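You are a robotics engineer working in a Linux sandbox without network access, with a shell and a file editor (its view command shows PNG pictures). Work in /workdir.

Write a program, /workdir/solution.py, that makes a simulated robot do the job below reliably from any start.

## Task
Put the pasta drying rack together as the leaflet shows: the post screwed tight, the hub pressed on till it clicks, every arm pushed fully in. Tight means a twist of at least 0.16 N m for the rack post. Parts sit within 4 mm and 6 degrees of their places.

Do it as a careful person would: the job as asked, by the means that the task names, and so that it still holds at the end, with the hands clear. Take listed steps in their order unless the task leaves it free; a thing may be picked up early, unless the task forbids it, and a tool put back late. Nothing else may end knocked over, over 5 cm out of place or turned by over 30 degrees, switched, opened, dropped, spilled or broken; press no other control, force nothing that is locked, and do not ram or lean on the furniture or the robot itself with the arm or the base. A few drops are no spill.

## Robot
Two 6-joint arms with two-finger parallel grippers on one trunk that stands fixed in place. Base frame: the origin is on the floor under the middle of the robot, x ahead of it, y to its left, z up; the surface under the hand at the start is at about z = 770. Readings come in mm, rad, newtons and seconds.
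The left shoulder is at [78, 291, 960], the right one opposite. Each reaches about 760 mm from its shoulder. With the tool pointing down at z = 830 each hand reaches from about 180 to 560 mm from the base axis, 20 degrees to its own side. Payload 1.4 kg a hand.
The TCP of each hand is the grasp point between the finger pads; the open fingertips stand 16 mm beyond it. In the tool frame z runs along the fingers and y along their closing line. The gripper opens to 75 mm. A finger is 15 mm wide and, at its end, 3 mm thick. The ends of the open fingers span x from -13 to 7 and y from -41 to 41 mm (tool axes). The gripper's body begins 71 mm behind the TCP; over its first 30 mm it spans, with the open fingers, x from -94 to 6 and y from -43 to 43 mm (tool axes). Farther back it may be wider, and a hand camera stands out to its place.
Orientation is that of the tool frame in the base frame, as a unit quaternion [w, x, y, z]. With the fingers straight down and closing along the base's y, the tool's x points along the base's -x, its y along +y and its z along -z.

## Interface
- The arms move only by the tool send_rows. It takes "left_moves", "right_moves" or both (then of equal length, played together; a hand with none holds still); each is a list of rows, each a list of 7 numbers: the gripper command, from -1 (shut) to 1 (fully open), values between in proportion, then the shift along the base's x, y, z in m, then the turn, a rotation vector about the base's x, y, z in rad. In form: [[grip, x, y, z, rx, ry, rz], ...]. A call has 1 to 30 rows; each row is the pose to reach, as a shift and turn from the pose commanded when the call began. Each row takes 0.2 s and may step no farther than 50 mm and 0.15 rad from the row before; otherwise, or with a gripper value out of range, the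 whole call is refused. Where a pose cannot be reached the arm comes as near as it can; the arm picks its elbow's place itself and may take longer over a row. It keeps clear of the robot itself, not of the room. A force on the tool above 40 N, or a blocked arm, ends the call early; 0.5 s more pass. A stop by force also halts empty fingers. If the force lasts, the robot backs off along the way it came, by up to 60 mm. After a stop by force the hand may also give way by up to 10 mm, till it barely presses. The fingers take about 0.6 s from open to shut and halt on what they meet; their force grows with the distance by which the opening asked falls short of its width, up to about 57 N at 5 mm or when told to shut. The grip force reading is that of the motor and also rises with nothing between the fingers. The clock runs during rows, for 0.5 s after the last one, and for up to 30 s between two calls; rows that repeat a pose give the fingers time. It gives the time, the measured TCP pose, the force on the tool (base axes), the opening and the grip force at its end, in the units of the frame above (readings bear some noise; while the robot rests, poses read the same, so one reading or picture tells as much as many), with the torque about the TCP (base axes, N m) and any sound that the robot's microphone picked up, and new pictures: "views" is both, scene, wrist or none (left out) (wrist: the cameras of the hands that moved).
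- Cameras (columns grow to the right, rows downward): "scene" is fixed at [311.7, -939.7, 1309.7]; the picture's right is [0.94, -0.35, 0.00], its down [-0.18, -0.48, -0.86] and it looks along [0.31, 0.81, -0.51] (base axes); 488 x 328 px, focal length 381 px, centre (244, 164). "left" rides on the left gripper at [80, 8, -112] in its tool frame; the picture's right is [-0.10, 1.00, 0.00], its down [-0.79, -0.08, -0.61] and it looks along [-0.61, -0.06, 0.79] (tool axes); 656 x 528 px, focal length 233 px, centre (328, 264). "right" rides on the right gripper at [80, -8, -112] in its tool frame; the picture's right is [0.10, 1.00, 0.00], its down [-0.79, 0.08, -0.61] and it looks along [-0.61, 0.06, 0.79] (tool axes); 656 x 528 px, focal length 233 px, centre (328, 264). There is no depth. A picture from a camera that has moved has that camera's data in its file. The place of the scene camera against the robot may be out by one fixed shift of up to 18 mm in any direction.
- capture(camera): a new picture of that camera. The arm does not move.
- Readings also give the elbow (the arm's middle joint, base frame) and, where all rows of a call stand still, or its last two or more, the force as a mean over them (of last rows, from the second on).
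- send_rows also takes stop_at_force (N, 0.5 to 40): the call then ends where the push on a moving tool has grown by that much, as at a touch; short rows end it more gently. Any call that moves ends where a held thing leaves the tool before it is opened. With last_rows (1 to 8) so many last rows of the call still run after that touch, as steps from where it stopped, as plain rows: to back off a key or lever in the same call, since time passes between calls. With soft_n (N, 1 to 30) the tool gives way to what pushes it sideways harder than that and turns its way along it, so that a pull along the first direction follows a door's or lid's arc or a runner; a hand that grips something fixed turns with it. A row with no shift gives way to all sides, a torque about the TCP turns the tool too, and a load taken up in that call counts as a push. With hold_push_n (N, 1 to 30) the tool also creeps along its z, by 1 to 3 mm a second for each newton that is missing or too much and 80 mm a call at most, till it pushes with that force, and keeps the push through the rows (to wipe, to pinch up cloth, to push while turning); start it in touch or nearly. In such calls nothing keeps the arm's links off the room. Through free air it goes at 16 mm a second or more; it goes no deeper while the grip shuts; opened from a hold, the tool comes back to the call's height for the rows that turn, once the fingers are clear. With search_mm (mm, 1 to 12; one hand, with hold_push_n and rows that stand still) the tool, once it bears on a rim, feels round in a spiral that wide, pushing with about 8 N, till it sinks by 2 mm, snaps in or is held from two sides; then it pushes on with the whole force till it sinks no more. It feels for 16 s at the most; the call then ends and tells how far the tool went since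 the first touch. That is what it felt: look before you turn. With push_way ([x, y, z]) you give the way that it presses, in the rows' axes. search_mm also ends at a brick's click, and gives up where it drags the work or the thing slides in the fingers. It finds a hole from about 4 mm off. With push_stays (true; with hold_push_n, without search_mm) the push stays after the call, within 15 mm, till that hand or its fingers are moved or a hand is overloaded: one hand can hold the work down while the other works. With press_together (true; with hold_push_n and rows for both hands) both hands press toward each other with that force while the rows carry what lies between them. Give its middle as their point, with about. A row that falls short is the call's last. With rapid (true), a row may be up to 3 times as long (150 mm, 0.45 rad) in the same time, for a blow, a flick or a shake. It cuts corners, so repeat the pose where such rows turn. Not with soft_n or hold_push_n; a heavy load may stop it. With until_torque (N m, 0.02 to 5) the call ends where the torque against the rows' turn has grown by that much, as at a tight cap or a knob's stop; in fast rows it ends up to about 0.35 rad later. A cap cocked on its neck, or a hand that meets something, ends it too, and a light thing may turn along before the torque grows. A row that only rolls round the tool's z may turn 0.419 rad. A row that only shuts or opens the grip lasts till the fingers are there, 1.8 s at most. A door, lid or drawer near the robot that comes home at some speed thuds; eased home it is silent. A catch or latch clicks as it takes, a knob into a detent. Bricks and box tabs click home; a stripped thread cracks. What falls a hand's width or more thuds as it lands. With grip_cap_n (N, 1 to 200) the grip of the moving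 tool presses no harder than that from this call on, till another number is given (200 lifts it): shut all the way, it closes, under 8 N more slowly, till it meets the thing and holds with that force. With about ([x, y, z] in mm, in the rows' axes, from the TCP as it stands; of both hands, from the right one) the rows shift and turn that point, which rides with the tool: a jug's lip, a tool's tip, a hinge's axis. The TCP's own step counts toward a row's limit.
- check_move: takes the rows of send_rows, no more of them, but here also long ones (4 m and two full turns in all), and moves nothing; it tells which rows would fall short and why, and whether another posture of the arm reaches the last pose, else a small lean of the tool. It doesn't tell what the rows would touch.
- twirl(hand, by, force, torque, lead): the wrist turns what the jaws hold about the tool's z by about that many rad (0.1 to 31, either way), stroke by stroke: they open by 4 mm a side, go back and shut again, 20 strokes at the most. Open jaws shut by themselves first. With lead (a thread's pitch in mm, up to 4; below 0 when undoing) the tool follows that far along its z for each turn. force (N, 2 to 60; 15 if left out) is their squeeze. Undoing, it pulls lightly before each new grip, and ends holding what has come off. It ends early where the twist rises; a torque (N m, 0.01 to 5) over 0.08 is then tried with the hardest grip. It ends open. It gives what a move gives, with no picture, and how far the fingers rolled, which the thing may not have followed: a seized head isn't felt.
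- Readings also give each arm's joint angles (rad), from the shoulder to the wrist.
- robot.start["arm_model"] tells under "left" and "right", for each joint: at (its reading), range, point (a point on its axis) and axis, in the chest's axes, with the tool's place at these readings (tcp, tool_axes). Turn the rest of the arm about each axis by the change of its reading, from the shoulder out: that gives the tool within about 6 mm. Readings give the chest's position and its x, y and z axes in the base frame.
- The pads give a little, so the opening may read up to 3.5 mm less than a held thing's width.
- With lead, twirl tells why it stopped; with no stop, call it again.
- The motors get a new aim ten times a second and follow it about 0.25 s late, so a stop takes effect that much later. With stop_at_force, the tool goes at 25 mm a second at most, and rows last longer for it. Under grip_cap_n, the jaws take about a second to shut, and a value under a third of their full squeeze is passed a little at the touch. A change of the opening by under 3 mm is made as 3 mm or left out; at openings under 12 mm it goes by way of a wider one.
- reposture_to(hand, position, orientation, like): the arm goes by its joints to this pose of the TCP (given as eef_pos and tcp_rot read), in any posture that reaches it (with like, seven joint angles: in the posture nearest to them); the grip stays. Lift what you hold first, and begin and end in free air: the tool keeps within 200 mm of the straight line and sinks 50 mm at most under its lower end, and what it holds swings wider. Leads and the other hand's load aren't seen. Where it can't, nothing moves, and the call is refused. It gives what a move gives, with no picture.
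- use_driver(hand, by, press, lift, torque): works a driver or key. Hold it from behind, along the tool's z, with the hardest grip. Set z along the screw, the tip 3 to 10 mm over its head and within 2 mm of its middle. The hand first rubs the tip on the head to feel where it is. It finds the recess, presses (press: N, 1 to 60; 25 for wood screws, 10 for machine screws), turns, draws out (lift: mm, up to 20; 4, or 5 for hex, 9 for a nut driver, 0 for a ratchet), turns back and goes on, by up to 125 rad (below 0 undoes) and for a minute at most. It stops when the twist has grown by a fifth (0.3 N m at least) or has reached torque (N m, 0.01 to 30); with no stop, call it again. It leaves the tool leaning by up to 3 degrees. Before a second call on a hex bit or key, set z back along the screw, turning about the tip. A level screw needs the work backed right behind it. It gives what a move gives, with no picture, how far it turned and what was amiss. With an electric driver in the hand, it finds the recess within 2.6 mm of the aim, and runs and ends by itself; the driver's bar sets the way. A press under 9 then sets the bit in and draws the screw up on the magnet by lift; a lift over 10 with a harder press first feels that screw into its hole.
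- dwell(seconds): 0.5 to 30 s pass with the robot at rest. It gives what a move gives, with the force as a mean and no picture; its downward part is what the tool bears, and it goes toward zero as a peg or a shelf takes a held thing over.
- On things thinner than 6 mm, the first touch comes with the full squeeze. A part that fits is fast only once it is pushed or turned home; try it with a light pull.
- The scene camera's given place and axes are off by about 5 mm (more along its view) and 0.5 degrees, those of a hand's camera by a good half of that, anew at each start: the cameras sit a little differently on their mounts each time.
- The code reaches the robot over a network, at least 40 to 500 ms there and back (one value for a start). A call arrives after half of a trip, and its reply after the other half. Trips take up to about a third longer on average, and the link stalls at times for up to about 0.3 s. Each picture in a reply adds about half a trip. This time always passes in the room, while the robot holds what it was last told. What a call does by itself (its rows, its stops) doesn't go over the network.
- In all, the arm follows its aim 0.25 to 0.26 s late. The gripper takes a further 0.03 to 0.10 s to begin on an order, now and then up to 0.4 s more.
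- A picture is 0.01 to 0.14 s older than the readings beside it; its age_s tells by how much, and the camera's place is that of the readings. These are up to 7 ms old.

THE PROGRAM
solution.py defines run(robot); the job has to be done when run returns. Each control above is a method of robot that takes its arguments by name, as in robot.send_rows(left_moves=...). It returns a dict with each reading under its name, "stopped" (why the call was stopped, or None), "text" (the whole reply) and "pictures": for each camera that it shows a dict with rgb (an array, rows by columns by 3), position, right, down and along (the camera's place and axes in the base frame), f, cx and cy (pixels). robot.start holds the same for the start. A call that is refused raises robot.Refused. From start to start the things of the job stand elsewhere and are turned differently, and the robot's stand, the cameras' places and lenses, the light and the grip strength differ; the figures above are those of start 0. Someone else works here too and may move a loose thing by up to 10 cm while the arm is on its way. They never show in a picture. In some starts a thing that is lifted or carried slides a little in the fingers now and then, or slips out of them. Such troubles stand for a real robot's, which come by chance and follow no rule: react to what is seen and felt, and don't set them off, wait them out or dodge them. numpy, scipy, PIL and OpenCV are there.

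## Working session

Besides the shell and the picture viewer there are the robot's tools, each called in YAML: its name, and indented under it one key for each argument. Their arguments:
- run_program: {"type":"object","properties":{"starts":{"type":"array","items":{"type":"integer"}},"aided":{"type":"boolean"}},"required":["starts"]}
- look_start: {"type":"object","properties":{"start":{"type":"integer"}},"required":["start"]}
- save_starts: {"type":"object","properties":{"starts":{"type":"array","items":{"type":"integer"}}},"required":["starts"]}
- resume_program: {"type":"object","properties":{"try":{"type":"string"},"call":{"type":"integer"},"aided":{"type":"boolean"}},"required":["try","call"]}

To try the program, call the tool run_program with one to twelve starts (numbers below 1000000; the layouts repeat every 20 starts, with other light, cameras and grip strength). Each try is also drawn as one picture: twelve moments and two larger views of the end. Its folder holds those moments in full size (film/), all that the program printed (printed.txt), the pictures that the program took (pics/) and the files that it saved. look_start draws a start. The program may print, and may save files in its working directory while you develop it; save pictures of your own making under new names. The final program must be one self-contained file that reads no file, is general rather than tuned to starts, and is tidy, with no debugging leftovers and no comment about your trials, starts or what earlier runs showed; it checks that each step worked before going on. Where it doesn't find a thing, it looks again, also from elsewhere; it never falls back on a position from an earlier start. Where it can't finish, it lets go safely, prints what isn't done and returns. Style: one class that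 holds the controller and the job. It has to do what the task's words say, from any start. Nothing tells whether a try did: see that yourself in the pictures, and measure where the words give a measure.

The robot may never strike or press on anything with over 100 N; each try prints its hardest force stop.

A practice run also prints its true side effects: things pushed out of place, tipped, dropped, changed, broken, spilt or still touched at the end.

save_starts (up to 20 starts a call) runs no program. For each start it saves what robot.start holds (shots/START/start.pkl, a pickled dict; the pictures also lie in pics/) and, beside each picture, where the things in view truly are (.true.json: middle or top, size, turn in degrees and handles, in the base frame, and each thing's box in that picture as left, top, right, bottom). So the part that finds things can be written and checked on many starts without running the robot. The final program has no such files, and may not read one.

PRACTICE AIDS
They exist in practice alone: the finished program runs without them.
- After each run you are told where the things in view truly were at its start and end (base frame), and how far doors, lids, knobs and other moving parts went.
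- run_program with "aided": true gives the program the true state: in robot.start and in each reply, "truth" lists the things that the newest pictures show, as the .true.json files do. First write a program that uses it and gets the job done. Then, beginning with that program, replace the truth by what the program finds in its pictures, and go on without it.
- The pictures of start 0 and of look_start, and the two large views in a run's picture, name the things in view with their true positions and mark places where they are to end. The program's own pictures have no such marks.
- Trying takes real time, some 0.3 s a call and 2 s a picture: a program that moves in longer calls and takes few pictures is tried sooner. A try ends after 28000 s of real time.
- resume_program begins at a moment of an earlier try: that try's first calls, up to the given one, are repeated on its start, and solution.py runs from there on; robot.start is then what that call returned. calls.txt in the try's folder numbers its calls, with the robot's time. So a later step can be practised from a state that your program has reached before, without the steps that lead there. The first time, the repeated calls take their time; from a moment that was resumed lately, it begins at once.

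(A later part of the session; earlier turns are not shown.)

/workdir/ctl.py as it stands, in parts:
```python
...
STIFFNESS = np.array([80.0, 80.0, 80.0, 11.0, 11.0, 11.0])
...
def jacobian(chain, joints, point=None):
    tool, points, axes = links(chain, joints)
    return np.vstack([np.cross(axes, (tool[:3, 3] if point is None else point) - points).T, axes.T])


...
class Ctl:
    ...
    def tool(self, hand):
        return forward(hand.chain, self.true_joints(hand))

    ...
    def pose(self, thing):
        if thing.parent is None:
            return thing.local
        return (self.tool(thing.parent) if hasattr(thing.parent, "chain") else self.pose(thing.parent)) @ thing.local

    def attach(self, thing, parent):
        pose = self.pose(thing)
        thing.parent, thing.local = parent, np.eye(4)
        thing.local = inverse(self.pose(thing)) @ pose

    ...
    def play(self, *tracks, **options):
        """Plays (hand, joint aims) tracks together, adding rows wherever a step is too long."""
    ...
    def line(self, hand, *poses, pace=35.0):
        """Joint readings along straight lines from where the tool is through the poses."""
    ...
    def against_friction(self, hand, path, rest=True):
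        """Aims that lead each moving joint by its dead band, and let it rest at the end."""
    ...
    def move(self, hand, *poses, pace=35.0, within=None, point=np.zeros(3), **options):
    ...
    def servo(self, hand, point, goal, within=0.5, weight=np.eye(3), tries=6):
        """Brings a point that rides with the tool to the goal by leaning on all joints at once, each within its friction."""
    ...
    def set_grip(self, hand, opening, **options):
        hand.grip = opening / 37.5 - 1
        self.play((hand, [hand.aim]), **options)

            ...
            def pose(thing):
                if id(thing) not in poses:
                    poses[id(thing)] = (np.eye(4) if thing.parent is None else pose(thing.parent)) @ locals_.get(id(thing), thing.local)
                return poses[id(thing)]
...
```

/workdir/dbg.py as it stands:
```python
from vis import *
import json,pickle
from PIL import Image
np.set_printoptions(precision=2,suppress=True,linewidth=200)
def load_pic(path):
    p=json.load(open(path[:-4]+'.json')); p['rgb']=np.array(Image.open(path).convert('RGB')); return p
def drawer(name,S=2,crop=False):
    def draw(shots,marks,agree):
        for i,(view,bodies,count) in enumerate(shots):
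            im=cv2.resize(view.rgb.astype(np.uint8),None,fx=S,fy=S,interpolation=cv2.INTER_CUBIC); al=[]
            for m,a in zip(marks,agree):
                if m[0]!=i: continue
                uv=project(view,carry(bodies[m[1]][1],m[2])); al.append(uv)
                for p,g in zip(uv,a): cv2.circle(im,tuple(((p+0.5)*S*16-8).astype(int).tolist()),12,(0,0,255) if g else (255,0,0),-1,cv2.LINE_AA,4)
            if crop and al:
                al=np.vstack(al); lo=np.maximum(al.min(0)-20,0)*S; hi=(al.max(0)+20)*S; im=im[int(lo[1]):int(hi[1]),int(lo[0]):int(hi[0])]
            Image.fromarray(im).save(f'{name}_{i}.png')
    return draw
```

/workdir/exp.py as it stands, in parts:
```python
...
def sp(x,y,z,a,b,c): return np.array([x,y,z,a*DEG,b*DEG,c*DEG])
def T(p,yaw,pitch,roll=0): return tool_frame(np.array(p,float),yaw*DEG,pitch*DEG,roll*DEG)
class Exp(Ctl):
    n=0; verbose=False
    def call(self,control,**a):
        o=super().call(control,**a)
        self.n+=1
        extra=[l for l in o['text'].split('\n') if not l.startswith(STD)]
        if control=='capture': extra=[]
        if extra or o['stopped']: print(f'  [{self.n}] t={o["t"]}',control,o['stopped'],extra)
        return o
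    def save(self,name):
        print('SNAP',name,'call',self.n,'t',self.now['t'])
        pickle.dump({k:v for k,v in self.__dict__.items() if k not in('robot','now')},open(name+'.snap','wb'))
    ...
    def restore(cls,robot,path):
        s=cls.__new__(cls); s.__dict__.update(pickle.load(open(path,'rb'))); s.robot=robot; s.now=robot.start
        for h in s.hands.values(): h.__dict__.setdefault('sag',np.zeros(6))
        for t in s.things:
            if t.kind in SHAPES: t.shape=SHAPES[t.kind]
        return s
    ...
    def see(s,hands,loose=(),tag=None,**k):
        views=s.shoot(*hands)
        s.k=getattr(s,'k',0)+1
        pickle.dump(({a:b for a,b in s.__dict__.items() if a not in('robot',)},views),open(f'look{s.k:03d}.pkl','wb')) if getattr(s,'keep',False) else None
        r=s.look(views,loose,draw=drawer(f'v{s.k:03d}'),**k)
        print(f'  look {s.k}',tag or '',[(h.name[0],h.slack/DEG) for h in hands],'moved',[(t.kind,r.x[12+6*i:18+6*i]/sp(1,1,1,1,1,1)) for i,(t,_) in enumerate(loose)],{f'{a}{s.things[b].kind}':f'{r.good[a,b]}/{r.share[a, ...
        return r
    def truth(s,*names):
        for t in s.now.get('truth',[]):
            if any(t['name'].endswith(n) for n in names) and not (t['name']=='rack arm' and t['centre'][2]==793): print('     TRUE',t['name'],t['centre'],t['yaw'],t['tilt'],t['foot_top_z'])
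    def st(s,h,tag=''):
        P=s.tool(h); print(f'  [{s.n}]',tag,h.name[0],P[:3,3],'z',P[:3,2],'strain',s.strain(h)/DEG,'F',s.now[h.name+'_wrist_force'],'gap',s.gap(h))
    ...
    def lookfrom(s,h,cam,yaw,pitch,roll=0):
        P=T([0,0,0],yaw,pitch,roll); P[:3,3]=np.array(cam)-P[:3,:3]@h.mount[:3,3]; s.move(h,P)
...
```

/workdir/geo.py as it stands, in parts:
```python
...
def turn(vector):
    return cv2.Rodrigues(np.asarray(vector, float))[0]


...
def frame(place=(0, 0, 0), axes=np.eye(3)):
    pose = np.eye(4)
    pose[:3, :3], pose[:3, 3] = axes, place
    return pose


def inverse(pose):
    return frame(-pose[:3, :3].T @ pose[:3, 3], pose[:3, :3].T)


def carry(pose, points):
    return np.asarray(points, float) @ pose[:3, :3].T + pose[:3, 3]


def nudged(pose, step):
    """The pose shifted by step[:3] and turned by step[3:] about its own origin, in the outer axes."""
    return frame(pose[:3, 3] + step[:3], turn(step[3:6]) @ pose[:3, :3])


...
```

```bash
cd /workdir; cut -c1-250 runs/013_start0/printed.txt
```

```text
  [62] t=103.0 send_rows None ['right hand out of reach, approached as far as the arm can: row 5 (row 5: the arm would meet the other arm; short by 1.0 mm and 0.07 rad)']
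  look 1  [('l', array([-0.38,  0.13,  0.7 , -0.03,  0.11, -0.44]))] moved [('post', array([ 0.18,  0.09,  0.35, -0.  ,  0.1 ,  0.07]))] {'0foot': '73/0.4', '0post': '65/1.0', '0hub': '18/0.4'}
   post [ 5.92 -2.25 -7.62] [-0.   -0.03  1.  ]
     TRUE rack post [643.0, -143.0, 913.0] -89.0 1 [805.0, 1021.0]
     TRUE pasta rack foot [644.0, -140.0, 798.0] -94.0 1 [779.0, 817.0]
  [63]  r [ 643.17 -145.03  889.92] z [ 0.99 -0.12 -0.  ] strain [  8.07  11.91 -23.96  15.35  41.23  -1.3 ] F [0.2, -5.7, 3.6] gap 26.9
  look 2  [('l', array([-0.4 ,  0.36,  0.55, -0.12,  0.  , -0.39]))] moved [('post', array([ 0.51,  0.23, -2.93, -0.38,  0.7 ,  0.02]))] {'0foot': '72/0.4', '0post': '65/1.0', '0hub': '35/0.8'}
   post [  6.43  -2.02 -10.54] [ 0.01 -0.02  1.  ]
     TRUE rack post [644.0, -140.0, 912.0] -88.0 0 [804.0, 1019.0]
     TRUE pasta rack foot [644.0, -140.0, 796.0] -94.0 0 [779.0, 813.0]
  [65]  r [ 639.41 -151.64  890.3 ] z [ 0.98 -0.18 -0.  ] strain [  7.74  11.86 -23.94  15.16  37.43  -1.17] F [-2.8, -5.2, 4.5] gap 50.2
  [66] t=113.1 send_rows None ['right hand out of reach, approached as far as the arm can: row 20 (row 20: joint 5 at its end (1 is at the shoulder); short by 0.0 mm and 0.122 rad)']
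  [66] back r [ 646.24 -142.01  877.63] z [ 0.06  1.   -0.04] strain [  0.99 -14.71  38.88 -65.46  16.53  42.98] F [-11.3, 2.8, 1.2] gap 49.9
  [67] shut r [ 647.98 -142.35  878.52] z [ 0.06  1.   -0.05] strain [  1.   -16.84  44.36 -72.43  16.48  46.33] F [-7.2, 3.5, 1.7] gap 26.9
  [68] t=115.4 send_rows None ['right hand out of reach, approached as far as the arm can: row 1 (row 1: joint 5 at its end (1 is at the shoulder); short by 7.0 mm and 0.07 rad)']
  [68] turned r [ 648.01 -142.33  878.53] z [ 0.06  1.   -0.05] strain [ 31.24 -16.01  44.03 -71.98 156.74  46.73] F [-7.9, 3.8, 1.6] gap 26.9
  look 3  [('l', array([-0.05,  0.44,  0.45, -0.16, -0.02, -0.23]))] moved [('post', array([-0.71, -0.52, -0.32, -0.32,  0.17,  0.01]))] {'0foot': '107/0.6', '0post': '82/1.0', '0hub': '0/0.0'}
   post [  5.72  -2.55 -10.86] [ 0.02 -0.02  1.  ]
     TRUE rack post [644.0, -140.0, 912.0] -87.0 0 [804.0, 1019.0]
     TRUE pasta rack foot [644.0, -140.0, 796.0] -94.0 0 [779.0, 813.0]
  [70]  r [ 647.92 -141.25  878.93] z [ 0.06  1.   -0.05] strain [ 31.12 -16.29  44.89 -73.2  156.61  47.28] F [1.4, -0.7, -0.2] gap 49.9
  [71] t=119.8 send_rows None ['right hand out of reach, approached as far as the arm can: row 1 (row 1: the arm is stretched; short by 23.0 mm and 0.157 rad)']
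  [72] t=122.9 send_rows None ['right hand out of reach, approached as far as the arm can: row 11 (row 11: joint 5 at its end (1 is at the shoulder); short by 0.0 mm and 0.105 rad)']
  [72] back r [ 647.7  -143.54  918.78] z [ 0.05  1.   -0.02] strain [  1.26  -8.95  32.85 -52.95  18.14  35.08] F [-11.9, 1.2, 1.5] gap 49.9
  [73] shut r [ 645.77 -144.44  917.06] z [ 0.05  1.   -0.03] strain [  1.33 -10.82  38.56 -65.16  17.99  40.2 ] F [-6.9, 3.4, 2.7] gap 27.1
  [74] t=125.1 send_rows None ['right hand out of reach, approached as far as the arm can: row 1 (row 1: joint 5 at its end (1 is at the shoulder); short by 7.0 mm and 0.07 rad)']
  [74] turned r [ 645.19 -144.41  917.35] z [ 0.05  1.   -0.03] strain [ 31.56  -9.73  37.91 -65.12 158.24  41.21] F [-7.1, 2.6, 1.4] gap 27.1
  look 4  [('l', array([-0.14,  0.3 ,  0.62, -0.16, -0.12, -0.25]))] moved [('post', array([-0.12, -0.44,  0.14, -0.08,  0.34,  0.01]))] {'0foot': '105/0.6', '0post': '89/1.0'}
   post [  5.61  -2.99 -10.72] [ 0.02 -0.02  1.  ]
     TRUE rack post [644.0, -142.0, 912.0] -86.0 0 [804.0, 1019.0]
     TRUE pasta rack foot [644.0, -142.0, 796.0] -95.0 0 [779.0, 813.0]
  [76]  r [ 647.18 -144.27  916.87] z [ 0.06  1.   -0.04] strain [ 31.49 -10.41  39.87 -67.72 157.32  41.76] F [-2.0, 0.9, -0.3] gap 49.9
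  [77] t=130.0 send_rows None ['right hand out of reach, approached as far as the arm can: row 1 (row 1: joint 5 at its end (1 is at the shoulder); short by 25.0 mm and 0.157 rad)']
  [78] t=133.2 send_rows None ['right hand out of reach, approached as far as the arm can: row 11 (row 11: joint 5 at its end (1 is at the shoulder); short by 2.0 mm and 0.122 rad)']
  [78] back r [ 640.54 -144.38  945.93] z [ 0.04  1.   -0.01] strain [  1.42  -3.96  24.64 -34.85  18.94  20.47] F [-11.4, 1.1, 1.2] gap 49.9
  [79] shut r [ 640.83 -145.08  947.42] z [ 0.05  1.   -0.01] strain [  1.46  -4.    27.25 -43.94  18.28  24.38] F [-7.9, 1.3, 1.8] gap 26.9
  [80] t=135.4 send_rows None ['right hand out of reach, approached as far as the arm can: row 1 (row 1: joint 5 at its end (1 is at the shoulder); short by 15.0 mm and 0.07 rad)']
  [80] turned r [ 641.14 -144.9   947.36] z [ 0.05  1.   -0.01] strain [ 31.67  -3.11  26.77 -43.23 158.52  24.47] F [-6.1, 0.2, 2.4] gap 26.9
  [81] t=137.7 send_rows None ["right hand out of reach, approached as far as the arm can: row 1 (row 1: the arm can't take that pose from this posture; short by 0.0 mm and 0.07 rad)"]
  look 5  [('l', array([-0.55,  0.06,  0.85,  0.03, -0.48, -0.59]))] moved [('post', array([ 0.2 , -0.32,  0.53,  0.32,  0.21, -0.  ]))] {'0foot': '104/0.6', '0post': '95/1.0'}
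   post [  5.81  -3.31 -10.18] [ 0.02 -0.02  1.  ]
     TRUE rack post [643.0, -146.0, 912.0] -100.0 0 [804.0, 1019.0]
     TRUE pasta rack foot [643.0, -146.0, 796.0] -98.0 0 [779.0, 813.0]
  [82]  r [ 645.14 -146.44  944.09] z [ 0.09  1.   -0.03] strain [ 31.71  -3.11  27.39 -46.45 156.3   25.5 ] F [-5.5, 0.6, -0.9] gap 49.9
  [83] t=141.0 send_rows None ['right hand out of reach, approached as far as the arm can: row 1 (row 1: joint 5 at its end (1 is at the shoulder); short by 17.0 mm and 0.105 rad)']
  [84] t=143.9 send_rows None ['right hand out of reach, approached as far as the arm can: row 11 (row 11: joint 5 at its end (1 is at the shoulder); short by 3.0 mm and 0.14 rad)']
  [84] back r [ 646.1  -146.88  966.37] z [0.05 1.   0.  ] strain [  1.7   -5.55  25.68 -12.72  18.96  -0.38] F [-10.3, 1.1, 1.7] gap 49.9
  [85] shut r [ 646.08 -146.98  965.64] z [0.06 1.   0.  ] strain [  1.71  -5.52  26.84 -18.11  18.35  -1.13] F [-0.9, 0.9, 2.9] gap 26.9
  [86] t=146.1 send_rows None ['right hand out of reach, approached as far as the arm can: row 1 (row 1: joint 5 at its end (1 is at the shoulder); short by 21.0 mm and 0.07 rad)']
  [86] turned r [ 645.95 -146.55  965.72] z [0.06 1.   0.  ] strain [ 31.9   -4.46  26.   -17.09 158.6   -1.03] F [-2.1, 0.9, 2.9] gap 26.9
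  look 6  [('l', array([-0.54,  0.09,  0.76,  0.1 , -0.49, -0.56]))] moved [('post', array([ 0.16, -0.32, -0.26,  0.26,  0.3 , -0.  ]))] {'0foot': '107/0.6', '0post': '98/1.0'}
   post [  5.97  -3.63 -10.45] [ 0.03 -0.03  1.  ]
     TRUE rack post [643.0, -146.0, 911.0] -105.0 0 [804.0, 1019.0]
     TRUE pasta rack foot [643.0, -146.0, 796.0] -98.0 0 [779.0, 813.0]
  [88]  r [ 646.14 -146.95  964.06] z [0.04 1.   0.  ] strain [ 31.94  -4.48  25.96 -18.02 159.49   3.38] F [-3.6, -0.3, 0.6] gap 49.9
SNAP s call 88 t 148.2
```

```bash
cd /workdir && python3 - <<'EOF'
s=open('exp.py').read()
s=s.replace("        return o\n    def save","        if control=='send_rows' and ('out of reach' in o['text'] or o['stopped']) and self.strict: raise RuntimeError('desync')\n        return o\n    def save")
s=s.replace("n=0; verbose=False","n=0; verbose=False; strict=True")
open('exp.py','w').write(s)
EOF
cat > solution.py <<'EOF'
import sys; sys.path.insert(0,'/workdir')
from exp import *
import time
def run(robot):
    s=Exp.restore(robot,'/workdir/runs/012_start0/in.snap'); R,L=s.right,s.left; s.keep=False; s.k=0; s.verbose=False
    R.sag[:]=0
    stud=carry(s.pose(s.foot),[0,0,STUD_TOP])
    def rep(): P=s.pose(s.post); print('   post',P[:3,3]-stud,P[:3,2]); s.truth('post','foot'); s.st(R)
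    def arc(a,b,z,push=0):
        n=int(abs(b-a)/7)+1
        path=s.line(R,*[T([stud[0],stud[1],z],y,0) for y in np.linspace(a,b,n+1)[1:]],pace=60)
        aims=s.against_friction(R,path)
        if push:
            aims=[q+jacobian(R.chain,q+R.offset)[:3].T@(-Z*push)/1000/STIFFNESS for q in aims]
        s.play((R,aims))
    s.move(L,T([450,200,920],-20,60))
    s.attach(s.post,s.foot); s.set_grip(R,50)
    def look(): s.see([R],[(s.post,sp(1,1,3,1,1,1))],widths=(5,3,2)); rep()
    look(); y=15
    for k in range(5):
        arc(y,65,900); y=-35; s.st(R,'back'); s.set_grip(R,0); s.st(R,'shut')
        arc(65,-35,899,1); s.st(R,'turned')
        s.set_grip(R,50); look(); s.save(f's{k}')
EOF
```

```text
(no output)
```

resume_program:
  try: "012_start0"
  call: 61
  aided: true

```text
start 0: the program ran to its end; ended at 173 s after 28 calls; force stops 0; side effects: none; picture: runs/014_start0/film.png
truly, at the start (base frame, mm): rack arm middle [520.0, 109.0, 793.0], turned -90.0 degrees; rack arm middle [520.0, -391.0, 793.0], turned -90.0 degrees; rack arm middle [520.0, 154.0, 793.0], turned -90.0 degrees; rack arm middle [520.0, -436.0, 793.0], turned -90.0 degrees; rack arm middle [520.0, 199.0, 793.0], turned -90.0 degrees; rack arm middle [520.0, -481.0, 793.0], turned -90.0 degrees; rack arm middle [520.0, 244.0, 793.0], turned -90.0 degrees; rack arm middle [520.0, -526.0, 793.0], turned -90.0 degrees; rack post middle [553.0, -327.0, 801.0], turned -90.0 degrees; rack hub middle [510.0, 32.0, 806.0], turned -90.0 degrees
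truly, at the end (base frame, mm): rack arm middle [520.0, 110.0, 793.0], turned -90.0 degrees; rack arm middle [520.0, -390.0, 793.0], turned -90.0 degrees; rack arm middle [520.0, 155.0, 793.0], turned -90.0 degrees; rack arm middle [520.0, -435.0, 793.0], turned -90.0 degrees; rack arm middle [520.0, 200.0, 793.0], turned -90.0 degrees; rack arm middle [520.0, -480.0, 793.0], turned -90.0 degrees; rack arm middle [520.0, -525.0, 793.0], turned -90.0 degrees; rack post middle [640.0, -136.0, 910.0], turned 157.0 degrees; rack hub middle [510.0, 32.0, 806.0], turned -90.0 degrees; pasta rack foot middle [640.0, -136.0, 796.0], turned -92.0 degrees; green work board middle [570.0, -140.0, 783.0], turned -90.0 degrees; pasta rack leaflet middle [892.0, -106.0, 903.0], turned -90.0 degrees; tea towel middle [514.0, 450.0, 771.0], its own corners [[719.0, 292.0, 771.0], [721.0, 593.0, 771.0], [318.0, 602.0, 771.0], [316.0, 300.0, 771.0]], 100% lying open; fork middle [945.0, -380.0, 773.0], turned -177.0 degrees; pepper mill top middle [1059.0, -176.0, 914.0], turned to -0.0 degrees (shut 0.0, open 360.0); pepper mill middle [1059.0, -176.0, 830.0], turned 96.0 degrees
truly, parts that move: pepper mill top turns from 0 (shut) to 360 (open) degrees: -0 at the start, -0 to -0 on the way, -0 at the end; tomato ketchup bottle flip lid turns from 0 (shut) to 150 (open) degrees: -0 at the start, -0 to -0 on the way, -0 at the end
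urned r [ 637.94 -140.2   899.53] z [ 0.82 -0.57 -0.  ] strain [ 0.05  0.67 -0.14  0.82  0.42  0.23] F [-1.2, -0.2, 1.1] gap 26.9
  look 4  [('r', array([ 0.18,  0.22,  0.05, -0.06, -0.03, -0.06]))] moved [('post', array([ 0.09, -0.07, -0.36,  0.07,  0.03, -0.  ]))] {'0foot': '40/0.6', '0post': '120/1.0'}
   post [-0.65  0.03 -9.7 ] [ 0.01 -0.01  1.  ]
     TRUE rack post [638.0, -139.0, 911.0] -5.0 0 [803.0, 1018.0]
     TRUE pasta rack foot [638.0, -139.0, 796.0] -91.0 0 [779.0, 813.0]
  [79]  r [ 637.16 -140.23  898.62] z [ 0.82 -0.57 -0.  ] strain [ 0.06  0.68 -0.15  0.48  0.46  0.21] F [-1.0, -1.4, 1.5] gap 49.9
SNAP s2 call 79 t 146.3
  [80] back r [ 639.02 -141.    900.52] z [0.43 0.9  0.  ] strain [ 0.06 -0.06 -0.14  0.74 -0.24  0.14] F [-2.0, 0.6, 1.3] gap 49.9
  [81] shut r [ 637.34 -139.93  900.44] z [0.42 0.91 0.  ] strain [ 0.04 -0.08 -0.11  0.73  0.37  0.05] F [-2.4, -0.5, 0.3] gap 26.9
  [82] turned r [ 637.61 -139.48  899.58] z [ 0.82 -0.57  0.  ] strain [-0.01  0.73 -0.28  0.95  0.52  0.27] F [-1.3, -0.2, 0.3] gap 26.9
  look 5  [('r', array([ 0.18,  0.14,  0.18, -0.06,  0.14, -0.04]))] moved [('post', array([ 0.18, -0.2 , -0.34,  0.07,  0.09, -0.  ]))] {'0foot': '38/0.5', '0post': '119/1.0'}
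   post [ -0.46  -0.17 -10.04] [ 0.01 -0.01  1.  ]
     TRUE rack post [639.0, -138.0, 910.0] -104.0 0 [803.0, 1018.0]
     TRUE pasta rack foot [639.0, -138.0, 796.0] -91.0 0 [779.0, 813.0]
  [84]  r [ 636.83 -140.15  898.7 ] z [ 0.82 -0.57 -0.  ] strain [-0.02  0.69 -0.22  0.56  0.48  0.28] F [-2.1, -0.8, 1.3] gap 49.9
SNAP s3 call 84 t 159.4
  [85] back r [ 638.11 -141.27  901.4 ] z [0.43 0.9  0.  ] strain [ 0.09  0.33 -0.39  0.21 -0.3  -0.18] F [-4.7, 1.5, 1.1] gap 49.9
  [86] shut r [ 637.09 -140.11  901.5 ] z [0.42 0.91 0.  ] strain [ 0.02  0.32 -0.37  0.21  0.05 -0.18] F [-3.2, 0.7, 0.1] gap 26.9
  [87] turned r [ 637.74 -138.13  900.43] z [ 0.82 -0.57  0.  ] strain [-0.14  0.61 -0.05  1.2   0.42  0.52] F [-1.2, 0.0, 0.8] gap 26.9
  look 6  [('r', array([ 0.16,  0.  ,  0.38, -0.07,  0.38, -0.04]))] moved [('post', array([ 0.53, -0.09, -0.45,  0.1 ,  0.27,  0.  ]))] {'0foot': '39/0.6', '0post': '123/1.0'}
   post [  0.06  -0.25 -10.48] [ 0.02 -0.01  1.  ]
     TRUE rack post [640.0, -136.0, 910.0] 157.0 0 [802.0, 1017.0]
     TRUE pasta rack foot [640.0, -136.0, 796.0] -92.0 0 [779.0, 813.0]
  [89]  r [ 636.82 -139.48  900.09] z [ 0.82 -0.57  0.  ] strain [-0.13  0.61 -0.04  0.99  0.4   0.5 ] F [-3.0, -0.7, 0.2] gap 49.9
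SNAP s4 call 89 t 172.7
```

```bash
cd /workdir; cut -c1-200 runs/014_start0/printed.txt | head -32
```

```text
  look 1  [('r', array([-0.07,  0.61, -0.36, -0.18, -0.13, -0.1 ]))] moved [('post', array([-0.08,  0.14, -0.13,  0.1 , -0.4 ,  0.  ]))] {'0foot': '102/0.7', '0post': '93/1.0'}
   post [-0.85 -0.12 -9.77] [0. 0. 1.]
     TRUE rack post [638.0, -140.0, 912.0] -68.0 0 [804.0, 1019.0]
     TRUE pasta rack foot [638.0, -140.0, 796.0] -90.0 0 [779.0, 813.0]
  [64]  r [ 632.38 -130.18  880.23] z [ 0.96  0.28 -0.03] strain [ 0.35  1.46  0.74  1.47 -1.   -0.13] F [0.3, -1.9, 2.3] gap 49.9
  [65] back r [ 637.66 -140.87  899.61] z [0.43 0.9  0.  ] strain [ 0.08  0.05 -0.29  0.34 -0.14 -0.42] F [0.0, 0.6, 0.0] gap 49.9
  [66] shut r [ 638.53 -141.23  899.69] z [0.43 0.9  0.  ] strain [ 0.07  0.07 -0.32  0.34 -0.46 -0.23] F [-1.4, -0.2, -0.5] gap 26.9
  [67] turned r [ 639.22 -141.88  898.75] z [ 0.82 -0.57  0.  ] strain [ 0.28  0.41 -0.01  1.21  0.58  0.3 ] F [-1.6, -1.1, 0.1] gap 26.9
  look 2  [('r', array([ 0.06,  0.26, -0.06, -0.06, -0.12, -0.12]))] moved [('post', array([ 0.01,  0.06,  0.81,  0.3 ,  0.19, -0.  ]))] {'0foot': '44/0.6', '0post': '117/1.0'}
   post [-0.84 -0.06 -8.95] [ 0. -0.  1.]
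     TRUE rack post [638.0, -140.0, 911.0] -166.0 0 [804.0, 1019.0]
     TRUE pasta rack foot [638.0, -140.0, 796.0] -90.0 0 [779.0, 813.0]
  [69]  r [ 637.5  -140.92  898.53] z [ 0.82 -0.57 -0.  ] strain [ 0.24  0.4  -0.05  0.69  0.54  0.3 ] F [-0.9, -0.8, 1.0] gap 49.9
SNAP s0 call 69 t 119.3
  [70] back r [ 637.96 -141.19  899.29] z [0.43 0.9  0.  ] strain [ 0.11 -0.07 -0.28  0.62 -0.13 -0.28] F [-1.7, -0.4, 0.7] gap 49.9
  [71] shut r [ 637.31 -140.84  899.37] z [0.42 0.91 0.  ] strain [ 0.11 -0.07 -0.27  0.62  0.13 -0.28] F [-3.1, -0.2, 0.5] gap 26.9
  [72] turned r [ 637.6  -140.66  898.32] z [ 0.82 -0.57 -0.  ] strain [ 0.09  0.66 -0.31  0.79  0.39 -0.18] F [-3.3, -1.6, 1.6] gap 26.9
  look 3  [('r', array([ 0.14,  0.29, -0.07, -0.09, -0.15, -0.13]))] moved [('post', array([ 0.11,  0.16, -0.39,  0.11,  0.27,  0.  ]))] {'0foot': '40/0.5', '0post': '116/1.0'}
   post [-0.74  0.11 -9.34] [ 0.01 -0.    1.  ]
     TRUE rack post [638.0, -140.0, 911.0] 94.0 0 [803.0, 1018.0]
     TRUE pasta rack foot [638.0, -140.0, 796.0] -90.0 0 [779.0, 813.0]
  [74]  r [ 637.11 -140.13  896.77] z [ 0.82 -0.57 -0.01] strain [ 0.09  0.67 -0.31  0.19  0.39 -0.25] F [-1.5, -0.5, 0.7] gap 49.9
SNAP s1 call 74 t 132.5
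  [75] back r [ 639.2  -141.88  900.38] z [ 0.43  0.9  -0.  ] strain [ 0.13  0.19 -0.1  -0.33 -0.15  1.12] F [-2.5, 0.1, 0.0] gap 49.9
  [76] shut r [ 637.3  -140.79  900.19] z [ 0.42  0.91 -0.  ] strain [ 0.1   0.18 -0.13 -0.32  0.44  0.85] F [-3.4, -0.8, -0.4] gap 26.9
  [77] turned r [ 637.94 -140.2   899.53] z [ 0.82 -0.57 -0.  ] strain [ 0.05  0.67 -0.14  0.82  0.42  0.23] F [-1.2, -0.2, 1.1] gap 26.9
  look 4  [('r', array([ 0.18,  0.22,  0.05, -0.06, -0.03, -0.06]))] moved [('post', array([ 0.09, -0.07, -0.36,  0.07,  0.03, -0.  ]))] {'0foot': '40/0.6', '0post': '120/1.0'}
   post [-0.65  0.03 -9.7 ] [ 0.01 -0.01  1.  ]
     TRUE rack post [638.0, -139.0, 911.0] -5.0 0 [803.0, 1018.0]
     TRUE pasta rack foot [638.0, -139.0, 796.0] -91.0 0 [779.0, 813.0]
  [79]  r [ 637.16 -140.23  898.62] z [ 0.82 -0.57 -0.  ] strain [ 0.06  0.68 -0.15  0.48  0.46  0.21] F [-1.0, -1.4, 1.5] gap 49.9
SNAP s2 call 79 t 146.3
```

```bash
cd /workdir && cat > solution.py <<'EOF'
import sys; sys.path.insert(0,'/workdir')
from exp import *
import time
def run(robot):
    s=Exp.restore(robot,'/workdir/runs/014_start0/s4.snap'); R,L=s.right,s.left; s.keep=False; s.k=0; s.verbose=False
    s.post.local=frame(Z*23.5)
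    def stud(): return carry(s.pose(s.foot),[0,0,STUD_TOP])
    def rep(): print('   post',s.post.local[:3,3],stud()); s.truth('post','foot')
    def arc(a,b,z,push=0):
        n=int(abs(b-a)/7.4)+1; c=stud()
        path=s.line(R,*[T([c[0],c[1],z],y,0) for y in np.linspace(a,b,n+1)[1:]],pace=60)
        aims=s.against_friction(R,path,rest=False)
        s.play((R,aims+[aims[-1]]))
    def look(): s.see([R],[(s.foot,sp(2,2,0,0,0,0)),(s.post,sp(0,0,1,0,0,0))],widths=(5,3,2),play=.2*DEG); rep()
    look(); y=-35
    for k in range(11):
        arc(y,78,900); y=-47; s.set_grip(R,0); s.st(R,'shut')
        arc(78,-47,899,1); s.st(R,'turned')
        s.set_grip(R,50); look(); s.save(f's{k}')
EOF
```

```text
(no output)
```

resume_program:
  try: "014_start0"
  call: 89
  aided: true

```text
start 0: the program crashed; ended at 325 s after 54 calls; force stops 0; side effects: pasta post is still touched; picture: runs/015_start0/film.png
truly, at the start (base frame, mm): rack arm middle [520.0, 109.0, 793.0], turned -90.0 degrees; rack arm middle [520.0, -391.0, 793.0], turned -90.0 degrees; rack arm middle [520.0, 154.0, 793.0], turned -90.0 degrees; rack arm middle [520.0, -436.0, 793.0], turned -90.0 degrees; rack arm middle [520.0, 199.0, 793.0], turned -90.0 degrees; rack arm middle [520.0, -481.0, 793.0], turned -90.0 degrees; rack arm middle [520.0, 244.0, 793.0], turned -90.0 degrees; rack arm middle [520.0, -526.0, 793.0], turned -90.0 degrees; rack post middle [553.0, -327.0, 801.0], turned -90.0 degrees; rack hub middle [510.0, 32.0, 806.0], turned -90.0 degrees
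truly, at the end (base frame, mm): rack arm middle [520.0, -390.0, 793.0], turned -90.0 degrees; rack arm middle [520.0, -435.0, 793.0], turned -90.0 degrees; rack arm middle [520.0, 200.0, 793.0], turned -90.0 degrees; rack arm middle [520.0, -480.0, 793.0], turned -90.0 degrees; rack arm middle [520.0, 245.0, 793.0], turned -90.0 degrees; rack arm middle [520.0, -525.0, 793.0], turned -90.0 degrees; rack post middle [668.0, -132.0, 907.0], turned 36.0 degrees; rack hub middle [510.0, 32.0, 806.0], turned -90.0 degrees; pasta rack foot middle [668.0, -132.0, 796.0], turned 13.0 degrees; green work board middle [570.0, -140.0, 783.0], turned -90.0 degrees; pasta rack leaflet middle [892.0, -106.0, 903.0], turned -90.0 degrees; tea towel middle [514.0, 450.0, 771.0], its own corners [[719.0, 292.0, 771.0], [721.0, 593.0, 771.0], [318.0, 602.0, 771.0], [316.0, 300.0, 771.0]], 100% lying open; fork middle [945.0, -380.0, 773.0], turned -177.0 degrees; pepper mill top middle [1059.0, -176.0, 914.0], turned to -0.0 degrees (shut 0.0, open 360.0); pepper mill middle [1059.0, -176.0, 830.0], turned 96.0 degrees; tomato ketchup bottle middle [1070.0, -250.0, 868.0], turned 0.0 degrees
truly, parts that move: pepper mill top turns from 0 (shut) to 360 (open) degrees: -0 at the start, -0 to -0 on the way, -0 at the end; tomato ketchup bottle flip lid turns from 0 (shut) to 150 (open) degrees: -0 at the start, -0 to -0 on the way, -0 at the end
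  1.73 -1.04  0.39  7.97  0.18] F [-1.4, -4.3, 1.7] gap 26.4
  look 10  [('r', array([0.03, 0.12, 0.05, 0.  , 0.03, 0.03]))] moved [('foot', array([-0.58, -0.62,  0.  ,  0.  , -0.  , -0.  ])), ('post', array([-0.  , -0.  , -0.28,  0.  , -0.  , -0.  ]))] {'0foot': '27/0.4', '0post': '35/0.3'}
   post [ 0.   -0.   21.83] [ 640.7  -137.74  813.3 ]
     TRUE rack post [668.0, -131.0, 907.0] 159.0 0 [799.0, 1014.0]
     TRUE pasta rack foot [668.0, -131.0, 796.0] 136.0 0 [779.0, 813.0]
SNAP s8 call 135 t 300.7
  [137] shut r [ 659.82 -147.32  908.3 ] z [0.29 0.96 0.01] strain [ 0.13  1.51  0.41  0.7  -5.35  0.71] F [-1.1, 0.2, 2.3] gap 26.6
  [138] turned r [ 655.85 -120.54  903.73] z [ 0.77 -0.64 -0.01] strain [ 0.36  2.09 -0.36 -1.49  8.04 -0.8 ] F [-2.7, -4.9, 3.2] gap 26.4
  look 11  [('r', array([-0.06,  0.03,  0.01, -0.04,  0.05,  0.07]))] moved [('foot', array([ 0.36,  0.69, -0.  ,  0.  ,  0.  ,  0.  ])), ('post', array([ 0.,  0.,  0.,  0., -0.,  0.]))] {'0foot': '17/0.3', '0post': '21/0.2'}
   post [ 0.    0.   21.83] [ 641.05 -137.05  813.3 ]
     TRUE rack post [668.0, -129.0, 907.0] 46.0 0 [799.0, 1014.0]
     TRUE pasta rack foot [668.0, -129.0, 796.0] 24.0 0 [779.0, 813.0]
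SNAP s9 call 140 t 315.3
  [142] shut r [ 658.84 -146.64  908.41] z [0.29 0.96 0.01] strain [ 0.14  1.6  -0.32  2.35 -5.31  0.2 ] F [-2.0, 1.1, 2.4] gap 26.4
  [143] t=325.3 send_rows stopped in row 7 (right hand): the held thing left the tool; the commanded pose is now the measured one ['stopped in row 7 (right hand): the held thing left the tool; the commanded pose is now the measured one']
Traceback (most recent call last):
  File "solution.py", line 18, in run
    arc(78,-47,899,1); s.st(R,'turned')
    ~~~^^^^^^^^^^^^^^
  File "solution.py", line 13, in arc
    s.play((R,aims+[aims[-1]]))
    ~~~~~~^^^^^^^^^^^^^^^^^^^^^
  File "/workdir/ctl.py", line 132, in play
    self.call("send_rows", **moves, **options)
    ~~~~~~~~~^^^^^^^^^^^^^^^^^^^^^^^^^^^^^^^^^
  File "/workdir/exp.py", line 18, in call
    if control=='send_rows' and ('out of reach' in o['text'] or o['stopped']) and self.strict: raise RuntimeError('desync')
                                                                                               ^^^^^^^^^^^^^^^^^^^^^^^^^^^^
RuntimeError: desync
```

```bash
cd /workdir; cut -c1-170 runs/015_start0/printed.txt | grep -v look | head -70
```

```text
   post [ 0. -0. 23.] [ 640.28 -140.08  813.3 ]
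     TRUE rack post [640.0, -136.0, 910.0] 157.0 0 [802.0, 1017.0]
     TRUE pasta rack foot [640.0, -136.0, 796.0] -92.0 0 [779.0, 813.0]
  [92] shut r [ 640.52 -142.05  900.63] z [0.21 0.98 0.  ] strain [-0.25  1.43 -1.03  1.54 -0.92 -0.02] F [-8.4, -0.3, 1.7] gap 26.9
  [93] turned r [ 640.92 -134.25  899.17] z [ 0.7  -0.71 -0.  ] strain [ 0.05  1.5  -0.95  0.72  1.85 -0.59] F [-7.1, -3.4, 2.4] gap 26.9
   post [ 0.   -0.   23.37] [ 640.38 -139.67  813.3 ]
     TRUE rack post [643.0, -135.0, 909.0] 35.0 0 [802.0, 1017.0]
     TRUE pasta rack foot [643.0, -135.0, 796.0] -92.0 0 [779.0, 813.0]
SNAP s0 call 95 t 187.9
  [97] shut r [ 643.18 -142.04  900.83] z [ 0.22  0.97 -0.  ] strain [-0.27  1.5  -0.87  0.82 -1.55  0.32] F [-7.3, 1.0, 2.8] gap 26.9
  [98] turned r [ 641.52 -134.58  899.45] z [ 0.7  -0.71 -0.  ] strain [ 0.17  1.77 -1.18  0.17  2.09  0.17] F [-7.1, -5.3, 3.6] gap 26.9
   post [ 0.   -0.   23.43] [ 640.77 -139.06  813.3 ]
     TRUE rack post [643.0, -134.0, 909.0] -88.0 0 [802.0, 1017.0]
     TRUE pasta rack foot [643.0, -134.0, 796.0] -92.0 0 [779.0, 813.0]
SNAP s1 call 100 t 201.9
  [102] shut r [ 643.52 -141.44  901.5 ] z [ 0.22  0.98 -0.  ] strain [-0.26  1.6  -0.92  0.79 -1.39  0.17] F [-6.8, 1.3, 2.1] gap 26.9
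  [103] turned r [ 642.09 -132.85  899.95] z [ 0.7  -0.71 -0.01] strain [ 0.09  1.89 -0.93 -0.88  2.12 -0.35] F [-6.0, -3.9, 2.8] gap 26.9
   post [ 0.   -0.   23.04] [ 640.97 -138.38  813.3 ]
     TRUE rack post [644.0, -133.0, 909.0] 148.0 0 [801.0, 1016.0]
     TRUE pasta rack foot [644.0, -133.0, 796.0] -94.0 0 [779.0, 813.0]
SNAP s2 call 105 t 215.9
  [107] shut r [ 644.4  -140.23  900.68] z [ 0.22  0.98 -0.  ] strain [-0.33  1.41 -0.71  0.73 -1.56  0.17] F [-9.2, 1.4, 2.3] gap 26.9
  [108] turned r [ 642.11 -132.77  899.27] z [ 0.7  -0.71 -0.01] strain [ 0.14  1.97 -1.06 -1.28  2.13 -0.75] F [-6.5, -3.3, 2.9] gap 26.9
   post [ 0.   0.  22.7] [ 641.21 -137.89  813.3 ]
     TRUE rack post [644.0, -133.0, 908.0] 25.0 0 [801.0, 1016.0]
     TRUE pasta rack foot [644.0, -133.0, 796.0] -94.0 0 [779.0, 813.0]
SNAP s3 call 110 t 229.9
  [112] shut r [ 644.22 -139.97  900.49] z [0.22 0.97 0.  ] strain [-0.3   1.43 -1.11  1.7  -1.66 -0.23] F [-7.1, 1.5, 2.3] gap 26.9
  [113] turned r [ 642.53 -131.85  898.78] z [ 0.7  -0.71 -0.  ] strain [ 0.1   1.59 -0.98  0.16  2.17  0.43] F [-6.0, -4.9, 3.0] gap 26.9
   post [ 0.    0.   22.46] [ 641.06 -137.69  813.3 ]
     TRUE rack post [644.0, -132.0, 908.0] -99.0 0 [800.0, 1015.0]
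     TRUE pasta rack foot [644.0, -132.0, 796.0] -95.0 0 [779.0, 813.0]
SNAP s4 call 115 t 244.0
  [117] shut r [ 644.59 -139.89  900.52] z [0.22 0.97 0.  ] strain [-0.27  1.17 -0.46  1.15 -1.66  0.12] F [-7.4, 0.8, 1.8] gap 26.9
  [118] turned r [ 642.5  -131.07  898.96] z [ 0.7  -0.71 -0.  ] strain [ 0.06  1.6  -0.93  0.02  2.26 -1.02] F [-6.1, -4.0, 2.2] gap 26.9
   post [ 0.    0.   22.33] [ 642.2  -136.93  813.3 ]
     TRUE rack post [645.0, -131.0, 907.0] 140.0 0 [800.0, 1015.0]
     TRUE pasta rack foot [645.0, -131.0, 796.0] -95.0 0 [779.0, 813.0]
SNAP s5 call 120 t 258.6
  [122] shut r [ 645.25 -139.5   901.27] z [ 0.23  0.97 -0.  ] strain [-0.28  1.8  -1.32  0.89 -1.84  0.22] F [-7.8, 0.7, 2.4] gap 26.9
  [123] turned r [ 643.87 -129.36  899.66] z [ 0.7  -0.71 -0.01] strain [ 0.    1.73 -0.67 -1.02  2.17 -0.46] F [-7.0, -4.6, 3.3] gap 26.9
   post [ 0.    0.   22.22] [ 642.34 -136.25  813.3 ]
     TRUE rack post [646.0, -129.0, 907.0] 16.0 0 [799.0, 1014.0]
     TRUE pasta rack foot [646.0, -129.0, 796.0] -97.0 0 [779.0, 813.0]
SNAP s6 call 125 t 272.8
  [127] shut r [ 646.51 -138.82  901.25] z [ 0.22  0.98 -0.  ] strain [-0.25  1.3  -0.28  0.3  -1.44  0.18] F [-4.9, 1.2, 1.6] gap 26.9
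  [128] turned r [ 653.16 -121.7   898.98] z [ 0.76 -0.65 -0.  ] strain [ 0.25  1.8  -1.3   0.23  6.88 -0.23] F [-4.8, -5.5, 2.4] gap 26.6
   post [ 0.   0.  22.1] [ 641.28 -137.12  813.3 ]
     TRUE rack post [656.0, -122.0, 907.0] -95.0 0 [799.0, 1014.0]
     TRUE pasta rack foot [656.0, -122.0, 796.0] -117.0 0 [779.0, 813.0]
SNAP s7 call 130 t 286.7
  [132] shut r [ 652.24 -142.03  902.85] z [0.26 0.97 0.  ] strain [-0.16  1.29 -0.02  0.42 -3.38  0.44] F [-2.6, 1.3, 1.8] gap 26.4
  [133] turned r [ 655.25 -121.95  900.17] z [ 0.77 -0.64 -0.  ] strain [ 0.44  1.73 -1.04  0.39  7.97  0.18] F [-1.4, -4.3, 1.7] gap 26.4
   post [ 0.   -0.   21.83] [ 640.7  -137.74  813.3 ]
     TRUE rack post [668.0, -131.0, 907.0] 159.0 0 [799.0, 1014.0]
     TRUE pasta rack foot [668.0, -131.0, 796.0] 136.0 0 [779.0, 813.0]
SNAP s8 call 135 t 300.7
  [137] shut r [ 659.82 -147.32  908.3 ] z [0.29 0.96 0.01] strain [ 0.13  1.51  0.41  0.7  -5.35  0.71] F [-1.1, 0.2, 2.3] gap 26.6
  [138] turned r [ 655.85 -120.54  903.73] z [ 0.77 -0.64 -0.01] strain [ 0.36  2.09 -0.36 -1.49  8.04 -0.8 ] F [-2.7, -4.9, 3.2] gap 26.4
   post [ 0.    0.   21.83] [ 641.05 -137.05  813.3 ]
     TRUE rack post [668.0, -129.0, 907.0] 46.0 0 [799.0, 1014.0]
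     TRUE pasta rack foot [668.0, -129.0, 796.0] 24.0 0 [779.0, 813.0]
SNAP s9 call 140 t 315.3
  [142] shut r [ 658.84 -146.64  908.41] z [0.29 0.96 0.01] strain [ 0.14  1.6  -0.32  2.35 -5.31  0.2 ] F [-2.0, 1.1, 2.4] gap 26.4
  [143] t=325.3 send_rows stopped in row 7 (right hand): the held thing left the tool; the commanded pose is now the measured one ['stopped in row 7 (right hand): the hel
Traceback (most recent call last):
```

```bash
cd /workdir
cat > solution.py <<'EOF'
import sys; sys.path.insert(0,'/workdir')
from exp import *
import time
def run(robot):
    s=Exp.restore(robot,'/workdir/runs/015_start0/s7.snap'); R,L=s.right,s.left; s.keep=True; s.k=0; s.verbose=False
    s.post.local=frame(Z*19.5); s.foot.local=frame([656,-122,779.3]); R.slack[:]=0; R.sag[:]=0
    s.set_grip(R,75)
    P=s.tool(R); s.move(R,nudged(P,np.r_[-P[:3,2]*70+Z*30,0,0,0]),T([470,-80,930],10,20),T([480,5,870],45,38))
    s.see([R],[(s.hub,sp(2,2,0,0,0,2))],widths=(10,8,5,3,2),play=1*DEG)
    g=carry(s.pose(s.hub),[0,0,45])
    s.move(R,T(g+[0,0,4],45,38)); s.see([R],[(s.hub,sp(1,1,0,0,0,1))])
    s.servo(R,np.zeros(3),g,within=1.5); s.st(R)
    s.set_grip(R,0); s.attach(s.hub,R); s.see([R],[(s.hub,sp(2,2,1,1,1,3))]); s.st(R)
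    top=lambda:carry(s.pose(s.post),[0,0,TENON_TOP])
    s.move(R,T(g+[0,0,60],45,38),T([530,-60,1080],20,38))
    s.lookfrom(L,[560,40,990],-58,30)
    s.see([R,L],[(s.hub,sp(1,1,1,1,1,1)),(s.foot,sp(2,2,0,0,0,0))],widths=(10,8,5,3,2),play=1*DEG); s.truth('hub','post')
    def aim(h):
        return frame(top()+Z*h,turn(Z*11*DEG))@inverse(frame(s.hub.local[:3,3],s.hub.local[:3,:3]@turn(Z*np.pi/4)))
    s.move(R,aim(25),aim(8))
    def look():
        s.see([R,L],[(s.hub,sp(.5,.5,.5,.5,.5,.5)),(s.foot,sp(1,1,0,0,0,0))]); P=s.pose(s.hub); print('   hub',P[:3,3]-top(),P[:3,2],top()); s.truth('hub','post'); s.st(R)
    look(); s.verbose=True
    W=np.diag([1,1,.4])
    s.servo(R,s.hub.local[:3,3],top()+Z*2,weight=W,tries=8); look()
    s.save('above')
    for h in (1,-1,-3,-5,-8,-11,-14):
        s.servo(R,s.hub.local[:3,3],top()+Z*h,within=0.7,weight=W,tries=2)
    look(); s.save('in')
EOF
```

```text
(no output)
```

resume_program:
  try: "015_start0"
  call: 130
  aided: true

```text
start 0: the program ran to its end; ended at 348 s after 38 calls; force stops 0; side effects: pasta hub is still touched; picture: runs/016_start0/film.png
truly, at the start (base frame, mm): rack arm middle [520.0, 109.0, 793.0], turned -90.0 degrees; rack arm middle [520.0, -391.0, 793.0], turned -90.0 degrees; rack arm middle [520.0, 154.0, 793.0], turned -90.0 degrees; rack arm middle [520.0, -436.0, 793.0], turned -90.0 degrees; rack arm middle [520.0, 199.0, 793.0], turned -90.0 degrees; rack arm middle [520.0, -481.0, 793.0], turned -90.0 degrees; rack arm middle [520.0, 244.0, 793.0], turned -90.0 degrees; rack arm middle [520.0, -526.0, 793.0], turned -90.0 degrees; rack post middle [553.0, -327.0, 801.0], turned -90.0 degrees; rack hub middle [510.0, 32.0, 806.0], turned -90.0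 degrees
truly, at the end (base frame, mm): rack arm middle [520.0, 110.0, 793.0], turned -90.0 degrees; rack arm middle [521.0, -390.0, 793.0], turned -90.0 degrees; rack arm middle [520.0, 155.0, 793.0], turned -90.0 degrees; rack arm middle [521.0, -435.0, 793.0], turned -90.0 degrees; rack arm middle [520.0, 200.0, 793.0], turned -90.0 degrees; rack arm middle [521.0, -480.0, 793.0], turned -90.0 degrees; rack arm middle [520.0, 245.0, 793.0], turned -90.0 degrees; rack arm middle [521.0, -525.0, 793.0], turned -90.0 degrees; rack post middle [671.0, -143.0, 909.0], turned -80.0 degrees; rack hub middle [649.0, -103.0, 1033.0], turned -123.0 degrees; pasta rack foot middle [671.0, -139.0, 799.0], turned -102.0 degrees; green work board middle [570.0, -140.0, 783.0], turned -90.0 degrees; pasta rack leaflet middle [892.0, -106.0, 903.0], turned -90.0 degrees; pepper mill top middle [1059.0, -176.0, 914.0], turned to -0.0 degrees (shut 0.0, open 360.0)
truly, parts that move: pepper mill top turns from 0 (shut) to 360 (open) degrees: -0 at the start, -0 to -0 on the way, -0 at the end; tomato ketchup bottle flip lid turns from 0 (shut) to 150 (open) degrees: -0 at the start, -0 to -0 on the way, -0 at the end
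o [1.31 6.31 0.19] [ 1.07  1.08  1.83 -0.68 -2.53  0.46]
  look 6  [('r', array([ 0.29, -0.08,  0.15,  0.32, -0.13,  0.01])), ('l', array([ 0.09, -0.11,  0.02,  0.17,  0.02,  0.13]))] moved [('hub', array([-0.01, -0.02, -0.07,  0.01, -0.01,  0.04])), ('foot', array([ 0.12, -0.14,  0.  ,  0.  , -0.  , -0.  ]))] {'0post': '2/0.0', '0hub': '79/0.4', '1foot': '17/0.2', '1post': '15/0.1', '1hub': '80/0.4'}
   hub [ 0.86 -5.63  2.22] [-0.02  0.01  1.  ] [ 657.45 -122.77 1012.8 ]
     TRUE rack post [686.0, -134.0, 915.0] -83.0 8 [806.0, 1023.0]
     TRUE rack hub [656.0, -133.0, 1040.0] -129.0 8 [1005.0, 1075.0]
  [153]  r [ 656.49 -128.49 1061.29] z [ 0.79  0.16 -0.59] strain [ 1.31  2.61 -0.91 -0.05 -2.88  0.5 ] F [1.3, -2.2, 7.0] gap 26.4
SNAP above call 153 t 330.7
      servo [-0.86  5.63 -1.22] [ 1.31  2.61 -0.91 -0.05 -2.88  0.5 ]
      servo [-1.22  4.92 -1.12] [ 1.73  2.27  0.62 -1.25 -3.24  0.48]
      servo [ 0.88 -1.22 -1.72] [ 1.62  3.05 -0.52 -0.73 -3.48  0.58]
      servo [  6.06 -29.4   14.66] [-0.17  2.34 -0.79 -0.41 -0.35  0.04]
      servo [  1.58 -30.11   5.56] [-0.55  0.69  1.54 -0.16  0.01 -0.04]
      servo [  0.89 -29.19  -1.44] [-0.88 -0.57  4.12 -0.29  0.44 -0.13]
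      servo [  3.81 -27.2    9.57] [-1.23 -1.92  4.37 -0.24  0.84 -0.18]
      servo [  1.76 -27.4    2.69] [-1.51 -1.22  2.43  2.17  1.6  -0.26]
      servo [  1.92 -26.5    0.03] [-1.73 -0.5  -0.01  4.58  2.5  -0.27]
      servo [  2.11 -26.04  -0.42] [-2.11 -0.74 -0.03  5.58  3.   -0.34]
      servo [  6.26 -24.4   -0.15] [-2.38 -1.39  0.75  4.99  3.82 -0.51]
      servo [  6.23 -23.85  -3.91] [-2.71 -0.47 -0.61  6.17  4.42 -0.56]
      servo [  5.9  -23.3   -7.93] [-3.07 -0.43 -0.25  6.34  4.91 -0.62]
      servo [  5.87 -22.47  -6.97] [-3.44 -0.33  0.15  6.43  5.29 -0.75]
  look 7  [('r', array([ 0.36, -0.11,  0.01,  0.1 , -0.15,  0.01])), ('l', array([ 0.07, -0.09,  0.01,  0.14,  0.04,  0.11]))] moved [('hub', array([-0.04, -0.03,  0.07, -0.09,  0.1 , -0.06])), ('foot', array([-0.14, -0.16, -0.  ,  0.  , -0.  , -0.  ]))] {'0post': '14/0.3', '0hub': '61/0.3', '1foot': '17/0.2', '1post': '61/0.4', '1hub': '45/0.3'}
   hub [-4.62 17.67 -2.84] [ 0.01 -0.05  1.  ] [ 657.31 -122.93 1012.8 ]
     TRUE rack post [671.0, -143.0, 909.0] -80.0 2 [801.0, 1017.0]
     TRUE rack hub [649.0, -102.0, 1033.0] -123.0 9 [998.0, 1069.0]
  [168]  r [ 651.95 -108.25 1056.17] z [ 0.76  0.25 -0.59] strain [-3.3   0.22  0.38  6.29  5.74 -0.98] F [4.6, 8.7, 3.7] gap 26.4
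SNAP in call 168 t 347.9
```

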